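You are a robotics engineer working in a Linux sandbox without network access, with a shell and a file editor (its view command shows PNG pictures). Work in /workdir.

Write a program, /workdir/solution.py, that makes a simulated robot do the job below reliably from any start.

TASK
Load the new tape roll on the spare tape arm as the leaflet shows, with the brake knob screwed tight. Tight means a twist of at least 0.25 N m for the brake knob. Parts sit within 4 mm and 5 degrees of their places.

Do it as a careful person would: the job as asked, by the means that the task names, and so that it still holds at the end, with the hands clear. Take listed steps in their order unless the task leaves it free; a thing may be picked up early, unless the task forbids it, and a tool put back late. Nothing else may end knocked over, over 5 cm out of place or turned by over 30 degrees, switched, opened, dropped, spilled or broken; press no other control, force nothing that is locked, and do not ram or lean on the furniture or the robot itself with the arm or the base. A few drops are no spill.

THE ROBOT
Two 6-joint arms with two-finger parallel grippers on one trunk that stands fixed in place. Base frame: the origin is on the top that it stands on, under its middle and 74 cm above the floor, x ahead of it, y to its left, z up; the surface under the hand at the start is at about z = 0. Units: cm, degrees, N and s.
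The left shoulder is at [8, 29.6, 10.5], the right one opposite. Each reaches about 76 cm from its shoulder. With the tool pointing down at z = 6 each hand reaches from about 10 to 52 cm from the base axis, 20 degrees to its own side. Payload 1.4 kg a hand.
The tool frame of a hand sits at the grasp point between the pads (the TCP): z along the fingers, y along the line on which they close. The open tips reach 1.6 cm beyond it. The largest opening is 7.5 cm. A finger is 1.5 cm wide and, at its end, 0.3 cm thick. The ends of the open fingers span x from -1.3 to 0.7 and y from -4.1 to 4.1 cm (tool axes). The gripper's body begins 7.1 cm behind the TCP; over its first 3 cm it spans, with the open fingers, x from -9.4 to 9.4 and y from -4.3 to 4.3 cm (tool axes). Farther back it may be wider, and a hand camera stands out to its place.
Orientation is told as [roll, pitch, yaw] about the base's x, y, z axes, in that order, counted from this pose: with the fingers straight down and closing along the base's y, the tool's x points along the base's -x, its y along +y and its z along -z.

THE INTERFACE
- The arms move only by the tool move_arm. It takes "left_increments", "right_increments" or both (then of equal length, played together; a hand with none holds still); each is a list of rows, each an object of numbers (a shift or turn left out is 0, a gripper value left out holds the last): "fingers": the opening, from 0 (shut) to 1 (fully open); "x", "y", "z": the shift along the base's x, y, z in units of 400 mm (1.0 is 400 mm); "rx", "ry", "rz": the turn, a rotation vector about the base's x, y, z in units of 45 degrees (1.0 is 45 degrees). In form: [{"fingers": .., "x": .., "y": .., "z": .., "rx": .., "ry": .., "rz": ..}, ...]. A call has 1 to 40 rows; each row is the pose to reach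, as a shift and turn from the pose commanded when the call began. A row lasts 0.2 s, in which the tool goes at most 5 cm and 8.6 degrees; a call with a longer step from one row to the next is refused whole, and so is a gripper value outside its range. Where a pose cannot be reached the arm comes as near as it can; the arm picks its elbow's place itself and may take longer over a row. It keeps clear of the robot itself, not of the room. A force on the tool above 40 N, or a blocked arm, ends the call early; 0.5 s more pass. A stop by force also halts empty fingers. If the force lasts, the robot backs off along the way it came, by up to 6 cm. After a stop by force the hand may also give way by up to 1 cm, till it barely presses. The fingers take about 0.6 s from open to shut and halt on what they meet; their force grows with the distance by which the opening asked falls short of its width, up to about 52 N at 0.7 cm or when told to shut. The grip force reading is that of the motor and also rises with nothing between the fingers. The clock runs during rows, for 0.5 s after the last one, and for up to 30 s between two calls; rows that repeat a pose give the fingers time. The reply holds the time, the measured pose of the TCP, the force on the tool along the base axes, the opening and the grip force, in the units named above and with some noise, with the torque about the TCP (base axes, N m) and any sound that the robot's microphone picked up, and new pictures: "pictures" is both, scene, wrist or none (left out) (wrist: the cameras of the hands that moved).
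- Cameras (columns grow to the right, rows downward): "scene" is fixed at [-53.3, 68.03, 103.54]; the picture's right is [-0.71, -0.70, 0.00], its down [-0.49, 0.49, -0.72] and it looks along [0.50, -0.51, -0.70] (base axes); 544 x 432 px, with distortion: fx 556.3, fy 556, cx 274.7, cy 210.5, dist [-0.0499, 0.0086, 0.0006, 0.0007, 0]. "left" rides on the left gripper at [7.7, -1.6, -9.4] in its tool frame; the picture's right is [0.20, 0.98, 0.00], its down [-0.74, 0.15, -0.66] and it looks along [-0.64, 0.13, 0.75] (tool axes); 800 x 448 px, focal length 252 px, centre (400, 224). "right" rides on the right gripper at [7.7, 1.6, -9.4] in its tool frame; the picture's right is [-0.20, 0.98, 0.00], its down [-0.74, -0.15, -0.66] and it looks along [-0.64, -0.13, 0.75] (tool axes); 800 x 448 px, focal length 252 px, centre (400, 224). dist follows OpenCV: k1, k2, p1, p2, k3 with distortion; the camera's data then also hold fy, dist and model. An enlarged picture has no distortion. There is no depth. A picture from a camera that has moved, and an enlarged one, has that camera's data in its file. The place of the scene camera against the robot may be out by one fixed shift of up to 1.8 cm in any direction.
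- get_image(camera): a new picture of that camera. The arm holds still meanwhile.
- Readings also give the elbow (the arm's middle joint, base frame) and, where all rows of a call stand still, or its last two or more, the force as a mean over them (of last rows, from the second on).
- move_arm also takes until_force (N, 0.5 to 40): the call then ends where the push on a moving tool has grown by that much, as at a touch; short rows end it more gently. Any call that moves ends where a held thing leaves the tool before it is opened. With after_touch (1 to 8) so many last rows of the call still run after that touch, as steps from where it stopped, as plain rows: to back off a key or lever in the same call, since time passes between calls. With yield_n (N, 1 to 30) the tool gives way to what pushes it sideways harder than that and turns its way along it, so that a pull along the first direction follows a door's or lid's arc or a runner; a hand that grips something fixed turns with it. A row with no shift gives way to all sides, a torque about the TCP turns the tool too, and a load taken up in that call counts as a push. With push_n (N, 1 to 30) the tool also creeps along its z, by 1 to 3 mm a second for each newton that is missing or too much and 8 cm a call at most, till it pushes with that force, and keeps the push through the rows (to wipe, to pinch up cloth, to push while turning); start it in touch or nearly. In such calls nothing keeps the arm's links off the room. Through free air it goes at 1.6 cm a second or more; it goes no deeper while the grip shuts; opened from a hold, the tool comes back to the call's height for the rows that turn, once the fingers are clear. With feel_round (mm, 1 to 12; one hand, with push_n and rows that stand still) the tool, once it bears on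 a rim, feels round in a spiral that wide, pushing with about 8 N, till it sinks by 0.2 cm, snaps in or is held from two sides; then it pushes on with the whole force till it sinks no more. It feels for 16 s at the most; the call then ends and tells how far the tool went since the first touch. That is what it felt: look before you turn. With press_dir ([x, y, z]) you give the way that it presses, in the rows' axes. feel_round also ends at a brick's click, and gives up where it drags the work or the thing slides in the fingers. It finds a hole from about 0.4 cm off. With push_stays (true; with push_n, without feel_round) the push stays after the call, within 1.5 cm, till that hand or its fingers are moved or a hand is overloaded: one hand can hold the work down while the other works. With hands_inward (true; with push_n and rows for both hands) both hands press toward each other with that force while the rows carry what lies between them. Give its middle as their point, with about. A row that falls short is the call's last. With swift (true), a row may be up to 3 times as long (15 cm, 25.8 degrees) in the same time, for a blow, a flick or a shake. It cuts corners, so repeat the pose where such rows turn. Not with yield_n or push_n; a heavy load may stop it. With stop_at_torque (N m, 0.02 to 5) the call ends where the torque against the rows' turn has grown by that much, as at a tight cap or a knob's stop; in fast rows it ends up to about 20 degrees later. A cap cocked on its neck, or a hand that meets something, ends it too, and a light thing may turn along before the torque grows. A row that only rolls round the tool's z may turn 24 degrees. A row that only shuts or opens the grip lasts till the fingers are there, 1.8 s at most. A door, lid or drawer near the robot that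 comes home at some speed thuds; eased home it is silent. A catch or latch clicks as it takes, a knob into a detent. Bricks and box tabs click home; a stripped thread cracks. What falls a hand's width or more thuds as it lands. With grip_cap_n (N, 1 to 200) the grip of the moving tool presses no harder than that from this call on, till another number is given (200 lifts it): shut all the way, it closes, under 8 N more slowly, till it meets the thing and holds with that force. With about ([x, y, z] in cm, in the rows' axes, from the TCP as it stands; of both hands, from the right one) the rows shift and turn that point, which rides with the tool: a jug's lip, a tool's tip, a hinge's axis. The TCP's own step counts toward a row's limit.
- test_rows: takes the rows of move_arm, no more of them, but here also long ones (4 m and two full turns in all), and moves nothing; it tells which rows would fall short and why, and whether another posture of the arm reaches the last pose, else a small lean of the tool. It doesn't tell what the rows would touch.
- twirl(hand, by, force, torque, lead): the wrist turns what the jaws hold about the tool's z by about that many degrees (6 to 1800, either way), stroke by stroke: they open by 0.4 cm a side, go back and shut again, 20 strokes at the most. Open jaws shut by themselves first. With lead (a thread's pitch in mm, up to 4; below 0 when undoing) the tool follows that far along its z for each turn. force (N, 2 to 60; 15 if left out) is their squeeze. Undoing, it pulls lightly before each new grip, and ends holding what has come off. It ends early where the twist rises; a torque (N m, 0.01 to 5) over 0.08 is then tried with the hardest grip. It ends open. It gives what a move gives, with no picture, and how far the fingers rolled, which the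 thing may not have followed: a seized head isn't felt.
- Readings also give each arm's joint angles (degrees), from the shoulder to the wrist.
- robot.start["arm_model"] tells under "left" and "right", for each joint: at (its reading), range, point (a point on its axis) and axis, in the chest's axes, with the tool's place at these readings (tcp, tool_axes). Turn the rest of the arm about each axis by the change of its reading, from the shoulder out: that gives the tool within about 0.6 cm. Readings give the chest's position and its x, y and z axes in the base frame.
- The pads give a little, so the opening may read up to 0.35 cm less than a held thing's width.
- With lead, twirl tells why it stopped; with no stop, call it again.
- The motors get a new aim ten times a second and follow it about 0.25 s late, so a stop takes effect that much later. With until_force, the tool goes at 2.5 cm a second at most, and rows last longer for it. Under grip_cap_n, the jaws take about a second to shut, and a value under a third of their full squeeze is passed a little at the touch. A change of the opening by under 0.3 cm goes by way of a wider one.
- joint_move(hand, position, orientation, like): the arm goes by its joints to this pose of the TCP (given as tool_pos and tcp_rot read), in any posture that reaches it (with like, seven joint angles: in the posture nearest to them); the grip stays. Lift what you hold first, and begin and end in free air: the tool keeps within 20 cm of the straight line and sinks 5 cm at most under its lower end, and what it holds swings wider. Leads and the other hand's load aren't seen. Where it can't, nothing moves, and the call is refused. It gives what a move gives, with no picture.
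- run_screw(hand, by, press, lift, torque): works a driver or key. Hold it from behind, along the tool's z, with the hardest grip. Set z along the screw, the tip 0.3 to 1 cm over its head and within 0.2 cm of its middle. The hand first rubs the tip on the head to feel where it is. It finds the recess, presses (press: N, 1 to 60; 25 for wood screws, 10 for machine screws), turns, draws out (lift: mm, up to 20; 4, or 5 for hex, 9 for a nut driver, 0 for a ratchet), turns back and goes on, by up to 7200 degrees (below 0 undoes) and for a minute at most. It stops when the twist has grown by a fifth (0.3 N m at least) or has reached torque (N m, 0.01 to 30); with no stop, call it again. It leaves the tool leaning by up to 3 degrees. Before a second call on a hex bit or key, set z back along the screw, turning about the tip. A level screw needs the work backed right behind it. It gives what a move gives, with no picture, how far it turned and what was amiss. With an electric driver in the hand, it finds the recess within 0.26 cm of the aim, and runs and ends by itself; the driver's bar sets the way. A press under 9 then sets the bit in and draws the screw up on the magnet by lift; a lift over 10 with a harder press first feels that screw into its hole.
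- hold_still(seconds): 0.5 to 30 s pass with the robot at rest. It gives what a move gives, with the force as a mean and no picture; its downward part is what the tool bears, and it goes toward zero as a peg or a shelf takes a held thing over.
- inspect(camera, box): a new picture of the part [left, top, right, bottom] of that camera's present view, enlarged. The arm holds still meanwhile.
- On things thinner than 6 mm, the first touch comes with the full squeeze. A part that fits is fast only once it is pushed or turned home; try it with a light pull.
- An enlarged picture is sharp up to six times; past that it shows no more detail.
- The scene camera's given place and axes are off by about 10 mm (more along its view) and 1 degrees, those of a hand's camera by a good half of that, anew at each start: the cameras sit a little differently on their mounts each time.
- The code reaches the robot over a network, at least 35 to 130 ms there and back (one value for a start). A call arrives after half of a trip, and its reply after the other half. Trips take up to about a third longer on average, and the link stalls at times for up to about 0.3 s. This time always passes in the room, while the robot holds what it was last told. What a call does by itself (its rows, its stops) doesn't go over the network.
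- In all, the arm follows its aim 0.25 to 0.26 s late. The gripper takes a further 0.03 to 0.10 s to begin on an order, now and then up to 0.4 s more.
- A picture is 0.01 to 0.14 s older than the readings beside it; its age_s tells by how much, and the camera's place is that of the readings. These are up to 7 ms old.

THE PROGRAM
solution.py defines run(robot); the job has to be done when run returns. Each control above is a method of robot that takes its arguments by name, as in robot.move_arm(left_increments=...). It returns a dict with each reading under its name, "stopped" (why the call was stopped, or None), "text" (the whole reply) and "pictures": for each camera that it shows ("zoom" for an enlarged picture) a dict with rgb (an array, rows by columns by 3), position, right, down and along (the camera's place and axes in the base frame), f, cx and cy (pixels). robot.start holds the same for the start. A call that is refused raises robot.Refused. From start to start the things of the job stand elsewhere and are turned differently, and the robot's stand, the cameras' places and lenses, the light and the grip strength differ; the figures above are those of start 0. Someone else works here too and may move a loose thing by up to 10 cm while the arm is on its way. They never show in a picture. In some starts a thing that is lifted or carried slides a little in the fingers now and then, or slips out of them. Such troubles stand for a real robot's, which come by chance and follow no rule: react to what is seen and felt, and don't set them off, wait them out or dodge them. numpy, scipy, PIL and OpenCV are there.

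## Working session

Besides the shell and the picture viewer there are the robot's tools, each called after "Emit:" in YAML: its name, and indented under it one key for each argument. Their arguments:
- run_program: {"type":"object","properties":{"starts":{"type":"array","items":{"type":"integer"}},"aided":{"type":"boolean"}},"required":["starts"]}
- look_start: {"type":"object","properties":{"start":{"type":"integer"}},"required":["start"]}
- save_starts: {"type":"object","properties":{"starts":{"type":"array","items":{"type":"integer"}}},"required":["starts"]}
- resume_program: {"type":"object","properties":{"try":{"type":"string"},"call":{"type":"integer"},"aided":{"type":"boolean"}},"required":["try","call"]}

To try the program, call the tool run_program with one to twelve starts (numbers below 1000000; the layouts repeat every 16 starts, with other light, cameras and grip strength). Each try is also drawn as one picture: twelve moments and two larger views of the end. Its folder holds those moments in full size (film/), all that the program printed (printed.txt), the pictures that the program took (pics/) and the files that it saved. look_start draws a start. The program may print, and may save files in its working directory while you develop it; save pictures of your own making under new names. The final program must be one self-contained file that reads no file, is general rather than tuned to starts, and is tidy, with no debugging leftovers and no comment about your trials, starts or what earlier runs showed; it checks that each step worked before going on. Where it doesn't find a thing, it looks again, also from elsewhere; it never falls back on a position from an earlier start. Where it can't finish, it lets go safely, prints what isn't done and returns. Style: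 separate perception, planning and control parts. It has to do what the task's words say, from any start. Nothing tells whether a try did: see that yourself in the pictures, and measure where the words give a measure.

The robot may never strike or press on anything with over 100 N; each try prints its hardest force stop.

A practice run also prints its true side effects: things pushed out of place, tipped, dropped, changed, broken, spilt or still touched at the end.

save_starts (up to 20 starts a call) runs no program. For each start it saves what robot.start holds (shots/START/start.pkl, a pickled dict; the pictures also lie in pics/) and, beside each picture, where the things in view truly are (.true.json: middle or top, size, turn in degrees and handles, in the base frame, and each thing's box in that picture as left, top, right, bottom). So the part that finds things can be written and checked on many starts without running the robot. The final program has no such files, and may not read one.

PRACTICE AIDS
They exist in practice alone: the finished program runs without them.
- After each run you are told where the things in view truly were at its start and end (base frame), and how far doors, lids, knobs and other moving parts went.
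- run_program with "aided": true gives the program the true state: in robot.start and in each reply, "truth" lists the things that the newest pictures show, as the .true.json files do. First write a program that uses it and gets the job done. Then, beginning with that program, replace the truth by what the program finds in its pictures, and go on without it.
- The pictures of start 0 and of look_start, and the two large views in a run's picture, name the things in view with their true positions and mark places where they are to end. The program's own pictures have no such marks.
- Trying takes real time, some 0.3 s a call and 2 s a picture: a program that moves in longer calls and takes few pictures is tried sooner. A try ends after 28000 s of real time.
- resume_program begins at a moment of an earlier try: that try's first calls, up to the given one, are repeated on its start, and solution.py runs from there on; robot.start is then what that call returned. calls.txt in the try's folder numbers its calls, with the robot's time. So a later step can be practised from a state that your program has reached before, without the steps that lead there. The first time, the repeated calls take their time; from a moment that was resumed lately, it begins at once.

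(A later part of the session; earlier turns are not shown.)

```bash
cd /workdir && ls && wc -l src/*.py && cat src/c_perception.py
```

```text
build.py
detail.txt
dev
fallen.pkl
mont.py
pics
runs
shots
solution.py
src
start0
states.pkl
tmp
views.pkl
   258 src/a_geometry.py
   145 src/b_models.py
   677 src/c_perception.py
   462 src/d_planning.py
   178 src/e_control.py
   147 src/f_looking.py
   294 src/g_handling.py
   178 src/h_job.py
  2339 total
# ======================================================================================
# Perception: one filter holds the arms' calibration and the places of all things
# ======================================================================================

ON_TABLE = np.r_[1, 1, 0.01, 0.1 * DEG, 0.1 * DEG, 3 * DEG]     # doubt about a thing that stands on the table
ON_SPINDLE = np.r_[0.15, 0.15, 0.4, 2 * DEG, 2 * DEG, 0]        # about one that was let go on the spindle
ANY_WAY = np.r_[1, 1, 1, 6 * DEG, 6 * DEG, 6 * DEG]             # about one that lies anyhow
SLIDE = np.r_[0.25, 0.03, 0.25, 0.3 * DEG, 3 * DEG, 0.3 * DEG]  # how a held part can slide between the pads


class World:
    """An extended Kalman filter over poses.

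    Per arm it holds where the arm stands, the offsets of its joints, the play in them and how
    its camera sits.  Per thing it holds a pose relative to what carries it: the table (None),
    a hand or the tape arm.  The table top is the plane z = 0.
    """

    def __init__(self, start):
        self.chain = {hand: Chain(start, hand) for hand in HANDS}
        self.q, self.gap, self.value, self.parent = {}, {}, {}, {}
        keys = [*product(HANDS, ("stand", "offset", "play", "mount")), *THINGS]
        self.slot = {key: slice(6 * k, 6 * k + 6) for k, key in enumerate(keys)}
        self.covariance = np.zeros((6 * len(keys),) * 2)
        self.read(start)
        for hand in HANDS:
            picture = start["pictures"][hand]
            axes = Rotation.from_matrix(np.array([picture[k] for k in ("right", "down", "along")]).T).as_matrix()
            self.value[hand, "mount"] = inverse(motor_pose(start, hand)) @ frame(picture["position"], axes)
            self.value[hand, "stand"] = np.eye(4)
            self.value[hand, "offset"], self.value[hand, "play"] = np.zeros(6), np.zeros(6)
        self.doubt_calibration(1.0)

    def forget(self, key, spread):
        rows = self.slot[key]
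        self.covariance[rows], self.covariance[:, rows] = 0, 0
        self.loosen(key, spread)

    def loosen(self, key, spread, about=np.eye(4)):
        """Add doubt to a pose, along and round the axes of the frame `about` within it."""
        root = adjoint(about) * spread
        self.covariance[self.slot[key], self.slot[key]] += root @ root.T

    def doubt_calibration(self, share):
        for hand in HANDS:
            self.forget((hand, "stand"), share * np.r_[1.5, 1.5, 1.5, 0.7 * DEG, 0.7 * DEG, 0])
            self.forget((hand, "offset"), share * np.radians([1.2, 1, 1, 3, 2, 2]))
            self.forget((hand, "mount"), share * np.r_[[0.45] * 3, [0.7 * DEG] * 3])
            self.forget((hand, "play"), np.full(6, 0.12 * DEG))

    def read(self, reply):
        """Take in the arms' readings; the play in a joint is new once the joint has moved."""
        for hand, chain in self.chain.items():
            q = chain.solve(motor_pose(reply, hand), np.radians(reply[hand + "_joint angles"])[chain.moving])[0]
            if hand in self.q:
                moved = np.abs(q - self.q[hand]).max()
                kept = np.exp(-moved / (20 * DEG)) * (0.9 if moved > 0.05 * DEG else 1)
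                rows = self.slot[hand, "play"]
                self.value[hand, "play"] *= kept
                self.covariance[rows] *= kept
                self.covariance[:, rows] *= kept
                play = 0.25 if self.parent.get("roll") == hand else 0.12
                self.loosen((hand, "play"), np.full(6, play * DEG * np.sqrt(1 - kept ** 2)))
                self.loosen((hand, "offset"), np.full(6, 0.02 * DEG * (1 - kept)))
            self.q[hand], self.gap[hand] = q, reply[hand + "_finger_gap"]

    def put(self, name, parent, pose, spread):
        """Start afresh with a thing at `pose` relative to `parent`."""
        self.parent[name], self.value[name] = parent, pose
        self.forget(name, np.multiply(spread, (1, 1, 1, 1, 1, THINGS[name].period > 0)))

    def turn(self, name, angle):
        """Turn the belief about a thing round its own axis."""
        rows, back = self.slot[name], adjoint(spin(-angle))
        self.value[name] = self.value[name] @ spin(angle)
        self.covariance[rows] = back @ self.covariance[rows]
        self.covariance[:, rows] = self.covariance[:, rows] @ back.T

    def save(self):
        return deepcopy((self.value, self.parent, self.covariance))

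    def restore(self, saved):
        self.value, self.parent, self.covariance = saved

    def lose(self, name):
        self.parent.pop(name, None)

    def on(self, parent):
        return [name for name, carrier in self.parent.items() if carrier == parent and name != "arm"]

    def stands(self, name):
        """Whether a thing stands upright on the table."""
        return self.parent.get(name, name) is None and lean(self.value[name]) < 2 * DEG and self.value[name][2, 3] < 0.3

    def hand_over(self, name, parent, spread):
        self.put(name, parent, inverse(self.pose(parent)) @ self.pose(name), spread)

    def hold_to(self, name, pose, spread):
        """Update with the knowledge that a thing has about `pose`, whatever its turn."""
        miss = inverse(self.value[name]) @ pose @ spin(heading(self.value[name]))
        information = np.diag(np.r_[np.square(spread) ** -1.0, 0])
        self.absorb(name, self.parent[name], information, information @ twist_of(miss), np.zeros((6, 6)))

    @contextmanager
    def supposing(self, **places):
        """For planning: as if some things had another (parent, pose)."""
        parents, values = dict(self.parent), dict(self.value)
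        for name, (parent, pose) in places.items():
            self.parent[name], self.value[name] = parent, pose
        try:
            yield
        finally:
            self.parent, self.value = parents, values

    def joint_error(self, hand):
        return self.value[hand, "offset"] + self.value[hand, "play"]

    def arm(self, hand, q=None):
        """The true tool pose and joint places of an arm whose motors read `q`."""
        tool, joints, _ = self.chain[hand].forward((self.q[hand] if q is None else q) + self.joint_error(hand))
        return self.value[hand, "stand"] @ tool, carry(self.value[hand, "stand"], joints)

    def posture(self, hand, poses, seed):
        """What the motors must read for the tool to be truly at `poses`, and the margin to their limits."""
        chain, error = self.chain[hand], self.joint_error(hand)
        q, margin = chain.solve(inverse(self.value[hand, "stand"]) @ poses, seed + error)
        inside = np.minimum(q - error - chain.limits[:, 0], chain.limits[:, 1] - q + error).min(-1)
        return q - error, np.where(np.isfinite(margin), inside, margin)

    def balls(self, hand, q=None, gap=None):
        return robot_balls(*self.arm(hand, q), self.gap[hand] if gap is None else gap)

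    def pose(self, key):
        """The pose of a hand, of a thing or of a camera (hand, "mount")."""
        if key is None:
            return np.eye(4)
        if key in HANDS:
            return self.arm(key)[0]
        return self.pose(self.parent[key] if key in THINGS else key[0]) @ self.value[key]

    def rates(self, key):
        """How that pose moves, as a twist in the base frame, with each value of the filter."""
        if key in THINGS or isinstance(key, tuple):
            rates = self.rates(self.parent[key] if key in THINGS else key[0])
            rates[:, self.slot[key]] = adjoint(self.pose(key))
            return rates
        rates = np.zeros((6, len(self.covariance)))
        if key is not None:
            _, points, axes = self.chain[key].forward(self.q[key] + self.joint_error(key))
            stand = adjoint(self.value[key, "stand"])
            rates[:, self.slot[key, "stand"]] = stand
            rates[:, self.slot[key, "offset"]] = rates[:, self.slot[key, "play"]] = \
                stand @ np.c_[np.cross(points, axes), axes].T
        return rates

    def relative_rates(self, key, other):
        """How `key` moves against `other`, as a twist in its own frame."""
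        return adjoint(inverse(self.pose(key))) @ (self.rates(key) - self.rates(other))

    def uncertainty(self, key, other):
        rates = self.relative_rates(key, other)
        return rates @ self.covariance @ rates.T

    def absorb(self, key, other, information, pull, noise):
        """Update with a measured twist of `key` against `other`, given in information form."""
        rates = self.relative_rates(key, other)
        cross = self.covariance @ rates.T
        gain = cross @ inverse(np.eye(6) + information @ (rates @ cross + noise))
        self.covariance -= gain @ information @ cross.T
        self.covariance = (self.covariance + self.covariance.T) / 2
        step = gain @ pull
        for name, value in self.value.items():
            change = step[self.slot[name]]
            self.value[name] = value + change if value.ndim == 1 else value @ nudge(change)


def motor_pose(reply, hand):
    axes = Rotation.from_euler("xyz", reply[hand + "_tcp_rot"], degrees=True).as_matrix() @ np.diag([-1.0, 1, -1])
    return frame(reply[hand + "_tool_pos"], axes)


class View:
    """A picture of a hand's camera, with the arms' postures when it was taken."""

    def __init__(self, hand, picture, reply, tint=1.0):
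        self.hand, self.reply, self.camera = hand, reply, (hand, "mount")
        self.focal, self.centre = picture["f"], np.array([picture["cx"], picture["cy"]])
        self.rgb = picture["rgb"].astype(np.float32) * np.float32(tint)
        self.size = np.array(self.rgb.shape[1::-1])
        self.slopes = {}

    def project(self, points):
        return self.centre + self.focal * points[..., :2] / np.maximum(points[..., 2:], 0.1)

    def rays(self, pixels):
        return np.c_[(pixels - self.centre) / self.focal, np.ones(len(pixels))]

    def grid(self, step):
        return np.stack(np.meshgrid(*(np.arange(0, n, step) for n in self.size)), -1)

    def inside(self, pixels, border=3):
        return ((pixels > border) & (pixels < self.size - border)).all(-1)

    def flow(self, pose, points):
        """The pixels of a thing's points, and how they move with a twist of the thing."""
        seen = carry(pose, points)
        lens = np.zeros((len(points), 2, 3))
        lens[:, 0, 0] = lens[:, 1, 1] = 1
        lens[:, :, 2] = -seen[:, :2] / seen[:, 2:]
        lens = lens @ pose[:3, :3] * (self.focal / seen[:, 2, None, None])
        return self.project(seen), np.concatenate([lens, np.cross(points[:, None], lens)], 2)

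    def slope(self, blur):
        """The colour gradient, scaled so that it gives the height of a step."""
        if blur not in self.slopes:
            soft = cv2.GaussianBlur(self.rgb, (0, 0), blur) * (np.hypot(blur, 1) * 2.5 / 8)
            self.slopes[blur] = np.dstack([cv2.Sobel(soft, -1, 1, 0), cv2.Sobel(soft, -1, 0, 1)])
        return self.slopes[blur]


def finger_solids(gap):
    return [(shift(y=side * gap / 2), solid) for side in (1, -1) for solid in FINGERS[side]]


def body_solids(world, key):
    """(pose in the body, solid) for a thing, or for the fingers of a hand."""
    return finger_solids(world.gap[key]) if key in HANDS else [(np.eye(4), solid) for solid in THINGS[key].solids]


def trace(world, view, pixels, moved=None):
    """What the camera should see at each pixel: the solid (None: table), whether that is sure, and its depth.

    `moved` gives a body and the pose relative to the camera that it is to be tried at.
    """
    camera = inverse(world.pose(view.camera))
    rays = view.rays(pixels)
    depth, seen = np.full(len(rays), np.inf), np.full(len(rays), None)
    for key in (*world.parent, view.hand):
        pose = moved[1] if moved and moved[0] == key else camera @ world.pose(key)
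        for place, solid in body_solids(world, key) + [(np.eye(4), PALM)] * (key == view.hand):
            local = inverse(pose @ place)
            reach = solid.hit(local[:3, 3], rays @ local[:3, :3].T)
            seen[reach < depth] = solid
            depth = np.minimum(depth, reach)
    sure = seen != PALM
    own_links = (column[:ARM_BALLS] for column in world.balls(view.hand))
    for centres, radii in (world.balls(other_hand(view.hand)), own_links, (MAST_BALLS[:, :3], MAST_BALLS[:, 3])):
        centres = carry(camera, centres)
        along = unit(rays) @ centres.T
        sure &= ~(((centres ** 2).sum(1) - along ** 2 < (radii + 0.15) ** 2) & (along > 0)
                  & (along - radii < (depth * length(rays))[:, None] + 0.5)).any(1)
    return seen, sure, depth


def other_hand(hand):
    return HANDS[1 - HANDS.index(hand)]


class Outline:
    """The edges of a body that a view should show, if the body has `pose` against the camera."""

    def __init__(self, world, view, key, pose):
        eye = inverse(pose)[:3, 3]
        size = 4.0 if key in HANDS else min(THINGS[key].radius, 6.0)
        found = []
        for place, solid in body_solids(world, key):
            local = pose @ place
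            points, tangents = solid.edges(eye - place[:3, 3], max(size / 14, 2 * length(eye) / view.focal))
            seen = carry(local, points)
            pixels = view.project(seen)
            normals = unit(view.project(carry(local, points + 0.01 * tangents)) - pixels)[:, ::-1] * (1, -1)
            step = normals * (0.004 * view.focal / seen[:, 2:])
            plus, minus = (np.isfinite(solid.hit(eye - place[:3, 3], view.rays(pixels + s) @ local[:3, :3]))
                           for s in (step, -step))
            keep = (plus != minus) & (seen[:, 2] > 3) & view.inside(pixels, 6)
            inward = np.where(plus, 1, -1)[:, None]
            into = inward * unit(np.cross(tangents, points + place[:3, 3] - eye))
            points = points + into * solid.bevel * (np.abs(into[:, 2]) + length(into[:, :2]) - 1)[:, None]
            found.append([column[keep] for column in
                          (carry(place, points), pixels, inward * normals, np.full(len(keep), solid))])
        points, pixels, normals, owners = (np.concatenate(column) for column in zip(*found))
        solids, sure, _ = trace(world, view, np.vstack([pixels + 1.5 * normals, pixels - 1.5 * normals]), (key, pose))
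        inner, outer = np.array([getattr(solid, "colour", None) or TABLE for solid in solids], float).reshape(2, -1, 3)
        contrast, shading = inner - outer, unit(inner + outer)
        keep = (solids[:len(points)] == owners) & sure.reshape(2, -1).all(0) & (length(contrast) > 55)
        if key in THINGS:
            keep &= points[:, 2] > THINGS[key].shadow
        self.points, self.normals, self.owners = points[keep], normals[keep], owners[keep]
        # Where the hue tells the two sides apart, a mere change of brightness counts for little.
< truncated lines 314-410 >
...se):
    """Refine a body from a view.  Gives the quality of the fit; 0: it is not there; None: the view cannot tell."""
    pose = inverse(world.pose(view.camera)) @ world.pose(key)
    noise = model_noise(pose)
    turns = [0.0]
    if any_turn and THINGS[key].period:
        turns = wrap(np.arange(0, THINGS[key].period - 1e-6, 12 * DEG), THINGS[key].period)
        world.loosen(key, (0, 0, 0, 0, 0, 6 * DEG))
    prior = world.uncertainty(key, view.camera) + noise
    matches = []
    for turn in turns:
        back = adjoint(spin(-turn))
        match = match_outline(world, view, key, pose @ spin(turn), back @ prior @ back.T)
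        if match:
            matches.append((match.quality, turn, match))
    if not matches:
        return None
    quality, turn, match = max(matches, key=lambda m: m[0])
    if quality < (THINGS[key].least_match if key in THINGS else 0.6):
        return 0.0
    if turn:
        world.turn(key, turn)
    world.absorb(key, view.camera, match.information, match.pull, model_noise(pose @ spin(turn)))
    return quality


def hue_maps(rgb):
    """For each hue of the job's things, how much each pixel has it (0 to 1)."""
    def above(x, low, high):
        return np.clip((x - low) / (high - low), 0, 1)

    channels = np.moveaxis(cv2.GaussianBlur(rgb, (0, 0), 0.7), 2, 0)
    red, green, blue = np.log(channels + 10)
    redness, yellowness = red - green, green - blue
    # Sheen adds white light.  That pales the ratios of the colours, but leaves the differences of their light.
    more_red, more_green = -np.diff((channels / 255) ** 2.2, axis=0)
    vivid, warmth = above(more_red, 0.13, 0.19), more_green / np.maximum(more_red, 0.01)
    return {"red": np.maximum(above(redness, 0.7, 1.0), vivid * above(warmth, 0.2, 0.1)),
            "orange": np.maximum(above(yellowness, 0.6, 0.9) * above(redness, 0.1, 0.25),
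                                 vivid * above(warmth, 0.25, 0.35) * above(warmth, 1.0, 0.8)),
            "brown": (above(redness, 0.25, 0.4) * above(redness, 1.1, 0.85) * above(yellowness, 0.85, 0.6)
                      * above(yellowness, 0.05, 0.2)),
            "black": above(green, 4.3, 4.0) * above(redness, 0.45, 0.25),
            "dark": above(green, 4.6, 4.25) * above(redness, 0.45, 0.25),
            "brass": above(red - blue, 0.45, 0.7)}


def free_pixels(world, view):
    """The part of a picture that the robot itself does not cover."""
    grid = view.grid(6)
    solids, sure, _ = trace(world, view, grid.reshape(-1, 2) + 3.0)
    free = sure & np.array([getattr(solid, "colour", None) != FINGER_GREY for solid in solids])
    free = cv2.erode(free.reshape(grid.shape[:2]).astype(np.uint8), np.ones((3, 3)))
    return cv2.resize(free, tuple(view.size.tolist()), interpolation=cv2.INTER_NEAREST).astype(np.float32)


CELL, WORK_AREA = 0.25, np.array([(-8.0, -82.0), (68.0, 82.0)])


def from_above(world, view, image, height):
    """An image laid on the level plane at `height`, as a map of the work area (x along columns)."""
    plane = inverse(world.pose(view.camera)) @ np.array(
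        [[CELL, 0, WORK_AREA[0, 0]], [0, CELL, WORK_AREA[0, 1]], [0, 0, height], [0, 0, 1]])
    lens = np.array([[view.focal, 0, view.centre[0] - 0.5], [0, view.focal, view.centre[1] - 0.5], [0, 0, 1]])
    columns, rows = np.diff(WORK_AREA, axis=0)[0].astype(int) * round(1 / CELL)
    laid = cv2.warpPerspective(image, lens @ plane[:3], (columns, rows), flags=cv2.INTER_LINEAR | cv2.WARP_INVERSE_MAP)
    depth = plane[2, 0] * np.arange(columns) + plane[2, 1] * np.arange(rows)[:, None] + plane[2, 2]
    return laid * (depth > 3).astype(np.float32).reshape(depth.shape + (1,) * (laid.ndim - 2))


def table_tint(world, view):
    """The gains that give the table its usual colour in this view; None if too little of it shows."""
    front = np.s_[int(30 / CELL):int(134 / CELL), int(18 / CELL):int(50 / CELL)]
    free = from_above(world, view, free_pixels(world, view), 0)[front] > 0.99
    if free.sum() * CELL ** 2 < 400:
        return None
    return TABLE / np.median(from_above(world, view, view.rgb, 0)[front][free], axis=0)


def ring_mean(image, valid, radii):
    """For each cell of a map, the mean of the valid cells in a ring round it, and the share that is valid."""
    n = int(radii[1] / CELL)
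    r = np.hypot(*np.ogrid[-n:n + 1, -n:n + 1]) * CELL
    kernel = ((r >= radii[0]) & (r <= radii[1])).astype(np.float32)
    total, weight = (cv2.filter2D(layer, -1, kernel / kernel.sum(), borderType=cv2.BORDER_CONSTANT)
                     for layer in (image * valid, valid))
    return total / np.maximum(weight, 1e-3), weight


def peaks_of(score, least):
    """(score, place, cell) for the peaks of a map, highest first."""
    cells = zip(*np.nonzero((score == maximum_filter(score, int(6 / CELL))) & (score > least)))
    return sorted(((score[cell], WORK_AREA[0] + CELL * np.flip(cell), cell) for cell in cells), key=lambda p: -p[0])


def sightings(world, view, names):
    """Where a view shows what may be the named things, standing on the table: (score, name, pixel)."""
    hues, free = hue_maps(view.rgb), free_pixels(world, view)
    camera = world.pose(view.camera)
    found = []
    for name in names:
        hue, height, body, halo = THINGS[name].patch
        valid = from_above(world, view, free, height)

        def share(hue, radii):
            mean, weight = ring_mean(from_above(world, view, hues[hue], height), valid, radii)
            return np.where(weight > 0.6, mean, np.nan)

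        score = share(hue, body) - share(hue, halo)
        if name == "knob":
            score *= np.clip(share("brass", (0.3, 0.8)) * 3, 0, 1)
        for peak, (x, y), _ in peaks_of(np.nan_to_num(score), 0.4):
            if length((x, y) - camera[:2, 3]) < 2.5 * (camera[2, 3] - height):
                found.append((peak, name, view.project(carry(inverse(camera), [(x, y, height)]))[0]))
    return found


def pin(world, view, name, pixel):
    """Update with the pixel at which a thing's patch was sighted, if it fits what is known."""
    pose = inverse(world.pose(view.camera)) @ world.pose(name)
    patch = np.array([(0, 0, THINGS[name].patch[1])])
    (expected,), (flow,) = view.flow(pose, patch)
    blur = 0.6 * view.focal / length(pose[:3, 3])
    miss = pixel - expected
    spread = flow @ world.uncertainty(name, view.camera) @ flow.T + blur ** 2 * np.eye(2)
    if pose[2, 3] > 3 and miss @ np.linalg.solve(spread, miss) < 16:
        world.absorb(name, view.camera, flow.T @ flow / blur ** 2, flow.T @ miss / blur ** 2, np.zeros((6, 6)))


def within_another(world, name):
    """Whether a thing's place is taken by another part on the table."""
    return any(length((world.pose(other) - world.pose(name))[:2, 3]) < THINGS[other].radius
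               for other in world.on(None) if other != name)


def locate(world, views, names):
    """Find things on the table afresh.  A sighting counts once the outline fits there.  Gives those not found."""
    seen = []
    for view in views:
        world.read(view.reply)
        seen += [(*sighting, view) for sighting in sightings(world, view, names)]
    seen.sort(key=lambda sighting: -sighting[0])
    for name in names:
        world.lose(name)
        own = [(pixel, view) for _, what, pixel, view in seen if what == name]
        for pixel, view in own[:12]:
            world.read(view.reply)
            before = world.save()
            camera = world.pose(view.camera)
            ray = camera[:3, :3] @ view.rays(pixel[None])[0]
            x, y, _ = camera[:3, 3] + ray * (THINGS[name].patch[1] - camera[2, 3]) / ray[2]
            world.put(name, None, shift(x, y), (10, 10, 0.01, 0.1 * DEG, 0.1 * DEG, 0))
            pin(world, view, name, pixel)
            if not within_another(world, name) and track(world, view, name, any_turn=True):
                break
            world.restore(before)
        for pixel, view in own * (name in world.parent):
            world.read(view.reply)
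            pin(world, view, name, pixel)
    world.read(views[-1].reply)
    return [name for name in names if name not in world.parent]


def calibrate(world, views):
    """Fit the arms to views of the whole table, starting from what the sightings gave."""
    for share in (0.5, 0.25):
        world.doubt_calibration(share)
        for name in world.parent:
            world.forget(name, (2 * share, 2 * share, 0.01, 0.1 * DEG, 0.1 * DEG, 3 * DEG * (THINGS[name].period > 0)))
        for view in views:
            world.read(view.reply)
            for key in (view.hand, *world.parent):
                track(world, view, key)
            view.slopes.clear()


# Parts that have fallen may lie anywhere and any way up.  Their hue gives a place, then a rough pose.

HUE_OF = {BLACK: "dark", RED: "red", ORANGE: "orange", BRASS: "brass"}
LOOK_ALIKE = {"dark": (BLACK, SLATE, FINGER_GREY), "red": (RED,), "orange": (ORANGE,), "brass": ()}


def hue_votes(world, view, name, pixels):
    """For each solid of a part, votes of some pixels (-1 to 1) on whether it shows there.

    Where the robot is in the way or a known thing has that hue, the vote is 0.  Also gives the depth of what is known.
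    """
    hues = hue_maps(view.rgb)
    known, sure, depth = trace(world, view, pixels + 0.5)
    votes = {}
    for colour in {solid.colour for solid in THINGS[name].solids} & set(HUE_OF):
        explained = np.array([getattr(solid, "colour", None) in LOOK_ALIKE[HUE_OF[colour]] for solid in known])
        votes[colour] = (2 * hues[HUE_OF[colour]][pixels[:, 1], pixels[:, 0]] - 1) * (sure & ~explained)
    return np.array([votes.get(solid.colour, 0.0 * sure) for solid in THINGS[name].solids]), depth


def likely_places(world, views, name):
    """Points at which wide views agree on a blob of a part's hue and size, the likeliest first."""
    thing, levels = THINGS[name], np.arange(1.5, 13, 2.5)
    main = next(k for k, solid in enumerate(thing.solids) if solid.colour in HUE_OF)
    maps = 0
    for view in views:
        world.read(view.reply)
        grid = view.grid(2)
        votes = hue_votes(world, view, name, grid.reshape(-1, 2))[0][main].reshape(grid.shape[:2])
        votes = cv2.resize(votes.astype(np.float32), tuple(view.size.tolist()))
        layers = np.dstack([np.maximum(votes, 0), np.abs(votes)])
        maps = maps + np.array([from_above(world, view, layers, height) for height in levels])
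    scores = []
    for ayes, cast in maps.transpose(0, 3, 1, 2):
        (body, witnesses), (halo, _) = (ring_mean(ayes / np.maximum(cast, 1e-3), cast, thing.size * np.array(radii))
                                        for radii in ((0, 0.75), (1.2, 1.6)))
        scores.append((body - halo) * np.clip(witnesses - 1, 0, 1))
    heights = levels[np.argmax(scores, axis=0)]
    return [np.r_[place, heights[cell]] for _, place, cell in peaks_of(np.max(scores, axis=0), 0.2)]


def likely_poses(world, views, name, place):
    """The poses near a place that explain the hues in close views best: one for each way up."""
    thing, random = THINGS[name], np.random.default_rng(0)
    samples = []
    for view in views:
        world.read(view.reply)
        camera, pixels = world.pose(view.camera), view.grid(4).reshape(-1, 2)
        rays = view.rays(pixels + 0.5) @ camera[:3, :3].T
        near = np.flatnonzero(length(np.cross(place - camera[:3, 3], unit(rays))) < thing.size + 2)
        near = random.permutation(near)[:4000 // len(views)]
        if len(near):
            votes, depth = hue_votes(world, view, name, pixels[near])
            samples.append((np.tile(camera[:3, 3], (len(near), 1)), rays[near], votes.T, depth))
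    eyes, rays, votes, depth = (np.concatenate(column) for column in zip(*samples))
    foot = shift(z=-thing.height / 2)

    def misfit(middle):
        local = inverse(middle @ foot)
        origins, directions = carry(local, eyes), rays @ local[:3, :3].T
        reach = np.array([solid.hit(origins, directions) for solid in thing.solids])
        return -votes[np.arange(len(votes)), reach.argmin(0)][reach.min(0) < depth + 0.5].sum()

    def improve(middle, step):
        simplex = np.vstack([np.zeros(6), step * np.diag([1, 1, 1, 0.3, 0.3, 0.3])])
        best = minimize(lambda twist: misfit(middle @ nudge(twist)), np.zeros(6), method="Nelder-Mead",
                        options=dict(initial_simplex=simplex, maxfev=160))
        return middle @ nudge(best.x)

    anyhow = [frame(place, axes) for axes in Rotation.random(150, random_state=0).as_matrix()]
    upright = [shift(*place[:2], thing.height / 2) @ spin(turn) for turn in np.radians(range(0, 120, 20))]
    starts = sorted(anyhow, key=misfit)[:6] + [min(upright, key=misfit)]
    best = improve(min((improve(start, 1.0) for start in starts), key=misfit), 0.5)
    flips = [improve(best @ frame((0, 0, z), turned((np.pi, 0, 0))), 0.5) for z in (0, 0.4 - thing.height)]
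    return [middle @ foot for middle in (best, min(flips, key=misfit))]


def support_gap(world, name):
    """How far a loose part floats above what lies under it, or is sunk into the table."""
    points = carry(world.pose(name), THINGS[name].skeleton)
    gaps = [solid.distance(carry(inverse(world.pose(other)), points)).min()
            for other in world.parent if other != name for solid in THINGS[other].solids]
    return abs(min([points[:, 2].min(), *gaps]))


def locate_fallen(world, views, name, place):
    """Find a part near a place, any way up.  It counts as found if its outline fits most of the close views."""
    fits = []
    for pose in likely_poses(world, views, name, place):
        before = world.save()
        for doubt in (0.6, 0.3):
            world.put(name, None, pose, doubt * ANY_WAY)
            qualities = []
            for view in views:
                world.read(view.reply)
                qualities.append(track(world, view, name))
                view.slopes.clear()
            pose = world.pose(name)
        qualities = [quality for quality in qualities if quality is not None]
        if np.count_nonzero(qualities) >= max(2, len(qualities) / 2):
            fits.append((np.mean(qualities) - 0.3 * max(support_gap(world, name) - 0.3, 0), pose))
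        world.restore(before)
    if fits:
        come_to_rest(world, name, max(fits, key=lambda fit: fit[0])[1])


def come_to_rest(world, name, pose):
    """Enter a part at a pose: on the spindle, standing on the table, or lying anyhow."""
    if name == "roll" and lean(pose) > 90 * DEG:        # its two sides are alike
        pose = pose @ frame((0, 0, THINGS[name].height), turned((np.pi, 0, 0)))
    world.put(name, None, pose, 0.3 * ANY_WAY)
    if length((pose - world.pose("arm"))[:2, 3]) < 1.2 and lean(pose) < 12 * DEG:
        world.hand_over(name, "arm", 0.2 * ANY_WAY)
    elif lean(pose) < 4 * DEG and pose[2, 3] < 0.6:
        world.put(name, None, shift(*pose[:2, 3]) @ spin(heading(pose)), 0.4 * ON_TABLE)
```

```bash
cd /workdir && cat dev/rank2.py && cat build.py && ls runs* tries* 2>/dev/null | head -80
```

```text
from rank import *
def one(d):
    w,views,T=load(d);C.locate(w,views,('roll','disc','arm','hub'));S=[];out=[]
    for v in views:
        w.read(v.reply);cam=w.pose(v.camera)
        for s,n,px in C.sightings(w,v,['knob']):
            ray=cam[:3,:3]@v.rays(px[None])[0];p=cam[:3,3]+ray*(2.35-cam[2,3])/ray[2]
            b=w.save();w.put('knob',None,C.shift(*p[:2]),(10,10,.01,.002,.002,0));C.pin(w,v,'knob',px)
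            q=0 if C.within_another(w,'knob') else C.track(w,v,'knob',any_turn=True);w.restore(b);v.slopes.clear()
            S.append((s,p[:2],q or 0,C.length(p[:2]-T['knob']['centre'][:2])<5,views.index(v),px))
    S.sort(key=lambda s:-s[0])
    return d[-3:]+' '+' '.join(f"{'T' if t else 'F'+str(p.round().astype(int))+'v%d'%i}{s*100:.0f}/{q*100:.0f}" for s,p,q,t,i,px in S if t or q)
if __name__=='__main__':
    from multiprocessing import Pool
    for l in Pool(2).imap(one,sorted(sum((glob.glob(f'/workdir/runs/{p}*') for p in sys.argv[1:]),[]))): print(l,flush=True)
import glob,sys,os
os.chdir('/workdir')
src=''.join(open(f).read() for f in sorted(glob.glob('src/*.py'))).rstrip()+'\n'
open('dev/core.py','w').write(src)
if len(sys.argv)>1:
    open('solution.py','w').write(src if sys.argv[1]=='final' else src+''.join('\n'+open(f'dev/{n}.py').read() for n in sys.argv[1:]))
runs:
003_start7
004_start12
004_start14
004_start15
004_start3
004_start4
004_start5
004_start7
004_start9
005_start15
005_start4
006_start4
007_start4
008_start4
009_start6
010_start6
011_start6
012_start6
013_start0
013_start1
013_start2
013_start3
014_start10
014_start11
014_start12
014_start13
014_start14
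014_start15
014_start4
014_start5
014_start6
014_start7
014_start8
014_start9
015_start16
015_start17
015_start18
015_start19
015_start21
015_start22
015_start23
015_start25
015_start26
015_start28
015_start30
015_start31
016_start32
016_start33
017_start22
018_start22
019_start4
019_start6
020_start4
020_start6
020_start7
021_start4
021_start6
022_start34
022_start35
022_start36
022_start37
022_start38
022_start39
022_start40
022_start41
023_start5
023_start7
023_start8
023_start9
024_start11
024_start2
024_start21
024_start24
025_start100
025_start101
025_start102
025_start103
025_start104
025_start105
```

```bash
cd /workdir && sed -n 312,412p src/c_perception.py; cat src/b_models.py
```

```text
        at = pixels + (tries @ flow.T).reshape(len(tries), -1, 2)
        whole = np.clip(at, 0, view.size - 1).astype(int)
        slope = view.slope(blur)[whole[..., 1], whole[..., 0]]
        match = np.einsum("tpc,pc->tp", slope, across) - np.abs(np.einsum("tpc,pc->tp", slope, along))
        score = (np.clip(match, -0.1, 0.6) * view.inside(at, 0)).mean(1) * 120 - (tries ** 2).sum(1) / 2
        best = tries[np.argsort(-score)[:12]]
        spread = np.minimum(0.6, 0.8 * blur / np.maximum(effect, 1e-6))
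        tries = np.vstack([best, np.repeat(best, 25, 0) + random.normal(size=(300, 6)) * spread])
    return basis @ best[0]


def find_edges(view, outline, pixels, reach):
    """For each point of the outline: how far along its normal the edge is, and how strong.

    Sheen and shadow change colours, so any sharp edge counts; one of the expected colours counts more.
    """
    steps = np.arange(-reach - 0.5, reach + 0.75, 0.5)
    at = pixels[:, None] + outline.normals[:, None] * steps[:, None] - 0.5
    slope = cv2.remap(view.slope(0.8), *at.astype(np.float32).transpose(2, 0, 1), cv2.INTER_LINEAR)
    across, along = (np.einsum("psac,pa->psc", slope.reshape(*at.shape, 3), direction)
                     for direction in (outline.normals, outline.normals[:, ::-1] * (1, -1)))
    expected = np.einsum("psc,pc->ps", across, outline.weights)
    plain = 0.5 * np.tanh(np.maximum(length(across) - 2 * length(along), 0) / 20)
    profile = np.maximum(expected, plain * (expected > -0.2))
    before, here, after = profile[:, :-2], profile[:, 1:-1], profile[:, 2:]
    peaks = np.clip(here, 0, 0.9) * ((here >= before) & (here > after))
    best = (peaks * np.exp(-0.5 * (steps[1:-1] / reach) ** 2)).argmax(1)
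    before, here, after, strength = (x[np.arange(len(best)), best] for x in (before, here, after, peaks))
    vertex = np.clip(0.25 * (before - after) / (before - 2 * here + after - 1e-9), -0.25, 0.25)
    return steps[best + 1] + vertex, strength


@dataclass
class Match:
    twist: np.ndarray
    information: np.ndarray
    pull: np.ndarray
    count: int          # edge points that should show
    quality: float      # the share of them that do


def match_outline(world, view, key, pose, prior):
    """Fit a body to a view, starting from `pose` against the camera; None if too little of it shows."""
    outline = Outline(world, view, key, pose)
    if len(outline) < 20:
        return None
    twist = search_outline(view, outline, pose, prior)
    for reaches in ((4, 3), (2.5, 2, 2)):
        outline = Outline(world, view, key, pose @ nudge(twist))
        if len(outline) < 20:
            return None
        tolerance = 0.45 + 0.015 * view.focal / np.median(carry(pose, outline.points)[:, 2])
        for reach in reaches:
            pixels, flow = view.flow(pose @ nudge(twist), outline.points)
            rates = np.einsum("pa,pak->pk", outline.normals, flow)
            offsets, strength = find_edges(view, outline, pixels, reach * tolerance)
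            offsets += rates @ twist
            for _ in range(3):
                miss = (offsets - rates @ twist) / tolerance
                weight = (strength > 0.25) / (1 + miss ** 2) / tolerance ** 2 * min(1, 80 / len(outline))
                information = rates.T @ (rates * weight[:, None])
                pull = rates.T @ (weight * offsets)
                twist = prior @ np.linalg.solve(np.eye(6) + information @ prior, pull)
    return Match(twist, information, pull, len(outline), np.mean((strength > 0.25) * np.exp(-miss ** 2 / 4)))


def model_noise(pose):
    """How far a fitted pose is off for reasons that more edge points cannot cure."""
    sight = inverse(pose)[:3, 3]
    noise = np.diag(np.r_[[0.015] * 3, [0.15 * DEG] * 3] ** 2)
    noise[:3, :3] += 0.004 ** 2 * np.outer(sight, sight)
    return noise


def track(world, view, key, any_turn=False):
    """Refine a body from a view.  Gives the quality of the fit; 0: it is not there; None: the view cannot tell."""
    pose = inverse(world.pose(view.camera)) @ world.pose(key)
    noise = model_noise(pose)
    turns = [0.0]
    if any_turn and THINGS[key].period:
        turns = wrap(np.arange(0, THINGS[key].period - 1e-6, 12 * DEG), THINGS[key].period)
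        world.loosen(key, (0, 0, 0, 0, 0, 6 * DEG))
    prior = world.uncertainty(key, view.camera) + noise
    matches = []
    for turn in turns:
        back = adjoint(spin(-turn))
        match = match_outline(world, view, key, pose @ spin(turn), back @ prior @ back.T)
        if match:
            matches.append((match.quality, turn, match))
    if not matches:
        return None
    quality, turn, match = max(matches, key=lambda m: m[0])
    if quality < (THINGS[key].least_match if key in THINGS else 0.6):
        return 0.0
    if turn:
        world.turn(key, turn)
    world.absorb(key, view.camera, match.information, match.pull, model_noise(pose @ spin(turn)))
    return quality


def hue_maps(rgb):
# ======================================================================================
# Models: the things of the job and the robot's own body
# ======================================================================================

TABLE = (150, 138, 115)     # colours are RGB, in a light that gives the table this one
BLACK, RED, ORANGE, CREAM, CARD = (30, 29, 26), (140, 25, 22), (200, 125, 20), (175, 155, 100), (125, 120, 110)
BROWN, SLATE, PLATE, STEEL, BRASS = (105, 55, 35), (72, 77, 72), (135, 133, 120), (140, 132, 115), (150, 115, 50)
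FINGER_GREY = (55, 50, 45)

WASHER_TOP, SHOULDER, SPINDLE_TIP = 3.1, 9.6, 12.2      # heights on the tape arm's spindle
THREAD_START, THREAD_PITCH = 11.05, 0.125               # where the loose knob comes to rest; its way per turn


@dataclass
class Hold:
    """Where the fingertips go on a part, for a range of tilts of the tool against the part's axis."""
    tilts: tuple            # degrees; 0 is from the top, 180 from the underside
    height: float           # of a point on the axis
    beyond: float = 0.0     # past that point, along the fingers
    offset: float = 0.0     # from the axis, along the closing line


@dataclass
class Thing:
    """A thing stands on its frame's xy plane; its z axis is the one the spindle runs along."""
    title: str
    solids: list
    radius: float               # of the whole thing
    height: float
    period: float               # the turn after which it looks the same (0: it is round)
    patch: tuple                # its mark from above: hue, height, ring of that hue, ring free of it
    holds: tuple = ()
    grip_width: float = 0.0
    seat: float = 0.0           # the height at which it ends up on the tape arm
    capture: float = 0.0        # the height of its underside when it first meets what guides it
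    lead: float = 0.0           # how far short of the spindle's axis it is aimed at that height
    aim: float = 0.13           # by how much it may miss that aim
    weight: float = 0.0         # N, where it is enough to bend an arm
    least_match: float = 0.55   # the share of its outline that must show for it to count as seen
    shadow: float = -1.0        # below this height its outline is lost in its own shadow

    @cached_property
    def size(self):
        """The radius of a ball that encloses it."""
        return np.hypot(self.radius, self.height / 2)

    @cached_property
    def skeleton(self):
        """Points along all its edges."""
        return np.vstack([solid.edges(np.zeros(3), 0.7)[0] for solid in self.solids])

    def middle(self, pose):
        return (pose @ shift(z=self.height / 2))[..., :3, 3]

    def span(self, pose):
        """The heights of its lowest and highest points at a pose."""
        heights = carry(pose, self.skeleton)[:, 2]
        return heights.min(), heights.max()


def hub_solids():
    profile = ((1.0, 0.3), (3.73, 0.3), (3.73, 3.85), (3.33, 4.85), (1.0, 4.85))
    rib = [(r, y, z) for r, z in profile for y in (-0.29, 0.29)]
    return [Tube(4.78, 0, 0.3, BLACK), Tube(1.29, 0.3, 6.57, BLACK, bore=0.62, bevel=0.1),
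            *(Hull(carry(spin(k * 120 * DEG), rib), BLACK) for k in range(3))]


def roll_solids():
    return [Tube(8.1, 0.06, 4.74, CREAM, bore=4.15), Tube(4.15, 0.04, 4.76, CARD, bore=3.82),
            *(Tube(8.03, z, z + 0.06, ORANGE, bore=4.15, bevel=0.05) for z in (0, 4.74))]


def disc_solids():
    return [Tube(5.2, 0, 0.4, RED, bore=1.4, bevel=0.06), Tube(2.1, 0.4, 2.0, RED, bore=1.4, bevel=0.06)]


def knob_solids():
    a = np.radians([-18, -10, -3.5, 3.5, 10, 18])
    lobe = np.vstack([(2.14 + 0.28 * np.cos(6 * a))[:, None] * np.c_[np.cos(a), np.sin(a), 0 * a], (1, 0, 0)])
    return [Tube(1.9, 0, 0.85, BLACK, bevel=0.12), Tube(1.88, 0.85, 2.35, BLACK, bore=0.68, bevel=0.15),
            Tube(0.68, 0.85, 2.35, BRASS),
            *(prism(carry(spin(k * 60 * DEG), lobe), 0.82, 2.38, BLACK, 0.35) for k in range(6))]


def tape_arm_solids():
    bar = [*(ring(2.12, 0, 14, 90 * DEG, 270 * DEG) - (0.35, 0, 0)), (19.3, 2.1), (19.3, -2.1), (20, 1.4), (20, -1.4)]
    return [box((-2.9, 7.15), (-2.9, 2.9), (0, 2), SLATE, 0.2), box((7.15, 16.9), (-5.4, 5.4), (0, 2), SLATE, 0.2),
            prism(bar, 2, 2.75, SLATE), prism(bar, 2.75, 2.8, PLATE), Tube(2.0, 2.8, WASHER_TOP, BROWN, bevel=0.04),
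            Tube(0.6, WASHER_TOP, SHOULDER, STEEL, bevel=0.1), Tube(0.4, SHOULDER, SPINDLE_TIP, STEEL, bevel=0.25)]


THINGS = {
    "arm": Thing("tape arm", tape_arm_solids(), 20.0, SPINDLE_TIP, 360 * DEG,
                 ("brown", WASHER_TOP, (0.8, 1.7), (2.6, 3.6)), least_match=0.5, shadow=0.4),
    "hub": Thing("hub", hub_solids(), 4.8, 6.6, 120 * DEG, ("black", 0.3, (0.0, 4.4), (5.6, 7.0)),
                 (Hold((-45, 45), 5.15), Hold((-110, 85), 5.7, beyond=0.7)),
                 grip_width=2.55, seat=WASHER_TOP, capture=SPINDLE_TIP),
    "roll": Thing("tape roll", roll_solids(), 8.1, 4.8, 0.0, ("orange", 4.8, (4.6, 7.5), (9.0, 10.5)),
                  (Hold((-45, 45), 2.0, offset=5.95),),
                  grip_width=4.4, seat=WASHER_TOP + 0.4, capture=WASHER_TOP + 4.8, aim=0.25, weight=7.7),
    "disc": Thing("keeper disc", disc_solids(), 5.2, 2.0, 0.0, ("red", 0.4, (2.0, 4.7), (5.9, 7.2)),
                  (Hold((-60, 45), 0.75),),
                  grip_width=4.1, seat=WASHER_TOP + 5.2, capture=WASHER_TOP + 6.6, lead=0.15, aim=0.09),
    "knob": Thing("brake knob", knob_solids(), 2.4, 2.35, 60 * DEG, ("black", 2.35, (1.05, 1.7), (3.2, 4.4)),
                  (Hold((-45, 45), 0.7), Hold((-125, 125), 1.6, beyond=1.2), Hold((-180, 180), 1.15, beyond=0.6)),
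                  grip_width=4.55, seat=WASHER_TOP + 7.2, capture=SPINDLE_TIP, aim=0.1),
}
ORDER = ("hub", "roll", "disc", "knob")
REST = {name: THINGS[name].seat for name in ORDER} | {"knob": THREAD_START}     # where a part stops by its own weight

FULL_GAP, FINGERTIP = 7.5, 1.6      # the widest opening; how far the tips reach beyond the grasp point
# Sections of a finger along the tool's z: z, near edge, far edge, pad face, back.
FINGER = np.array([(1.6, 0.54, -0.53, 0.0, 0.29), (0.3, 0.56, -1.93, 0.06, 0.5), (-1.14, 0.59, -3.13, 0.125, 0.73),
                   (-3.2, 0.62, -4.9, 0.22, 1.555), (-4.99, 0.65, -6.33, 0.3, 2.27), (-6.1, 0.65, -8.5, 0.35, 2.3)])
FINGERS = {side: [Hull([(x, side * y, z) for z, near, far, pad, back in FINGER[k:k + 2]
                        for x, y in ((near, pad), (near, back), (far, pad), (far, pad + 0.25))], FINGER_GREY)
                  for k in range(len(FINGER) - 1)] for side in (1, -1)}
PALM = box((-9.4, 1.0), (-6.6, 6.6), (-10.5, -5.8))
# What a hand, however far it is open, may hide from its own camera.
HAND_SHADE = Hull([*product((1.2, -1), (-4.6, 4.6), (2.2,)), *product((1.5, -9.4), (-7, 7), (-5, -10.5))])
# Balls (x, y, z, radius) that fill a finger, and the rest of the hand, in the tool's frame.
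FINGER_BALLS = np.array([(0, 0.15, 1.2, 0.45), (0, 0.25, 0.3, 0.6), (-1.1, 0.25, 0.3, 0.6), (-0.2, 0.4, -1.1, 0.8),
                         (-2.1, 0.3, -1.1, 0.8), (-0.5, 0.8, -2.9, 1.15), (-3.3, 0.5, -2.9, 1.1),
                         (-0.7, 1.2, -4.9, 1.45), (-3.5, 1.1, -5, 1.4), (-6.6, 1.1, -5.8, 1.5)])
HAND_BALLS = np.array([*((x, y, -8.3, 2.2) for x, y in product((-1, -4.4, -7.8), (-2.9, 0, 2.9))),
                       (-4.4, 0, -12.5, 3.4), (-4.4, 0, -17, 3.4), (2.5, 0, -13.5, 1.8), (8.3, 0, -10.2, 3.3)])
# Balls that fill the post between the arms, in the base frame.
MAST_BALLS = np.array([(-2, 0, 2, 5.5), (-2, 0, 8, 4.5), *((-2 - 0.3 * k, 0, 8 + k, 4) for k in range(5, 50, 5))])

# Balls along the links: from one joint toward another, the share of that way, the radius.
LINKS = [(0, 0, 0, 5.0), (0, 1, 1, 5.0), *((1, 2, s, 3.8) for s in (0.25, 0.5, 0.75)), (1, 2, 1, 5.0),
         *((2, 3, s, 4.2) for s in (0.25, 0.5, 0.75)), (2, 3, 1, 4.5), (3, 4, 1, 4.3), (4, 5, 1, 3.8)]
ARM_BALLS = len(LINKS) - 2                      # those of the wrist come after them
BULKY_BALLS = len(LINKS) + len(HAND_BALLS)      # those of the fingers come after them
ALL_BALLS = BULKY_BALLS + 2 * len(FINGER_BALLS)


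def robot_balls(tool, joints, gap):
    """Balls that fill an arm, from its foot to its fingers, for poses of its tool and joints."""
    own = np.vstack([HAND_BALLS, *((FINGER_BALLS + (0, gap / 2, 0, 0)) * (1, side, 1, 1) for side in (1, -1))])
    centres = np.stack([joints[..., a, :] * (1 - s) + joints[..., b, :] * s for a, b, s, _ in LINKS], -2)
    return (np.concatenate([centres, carry(tool, own[:, :3])], -2),
            np.r_[[radius for *_, radius in LINKS], own[:, 3]])
```

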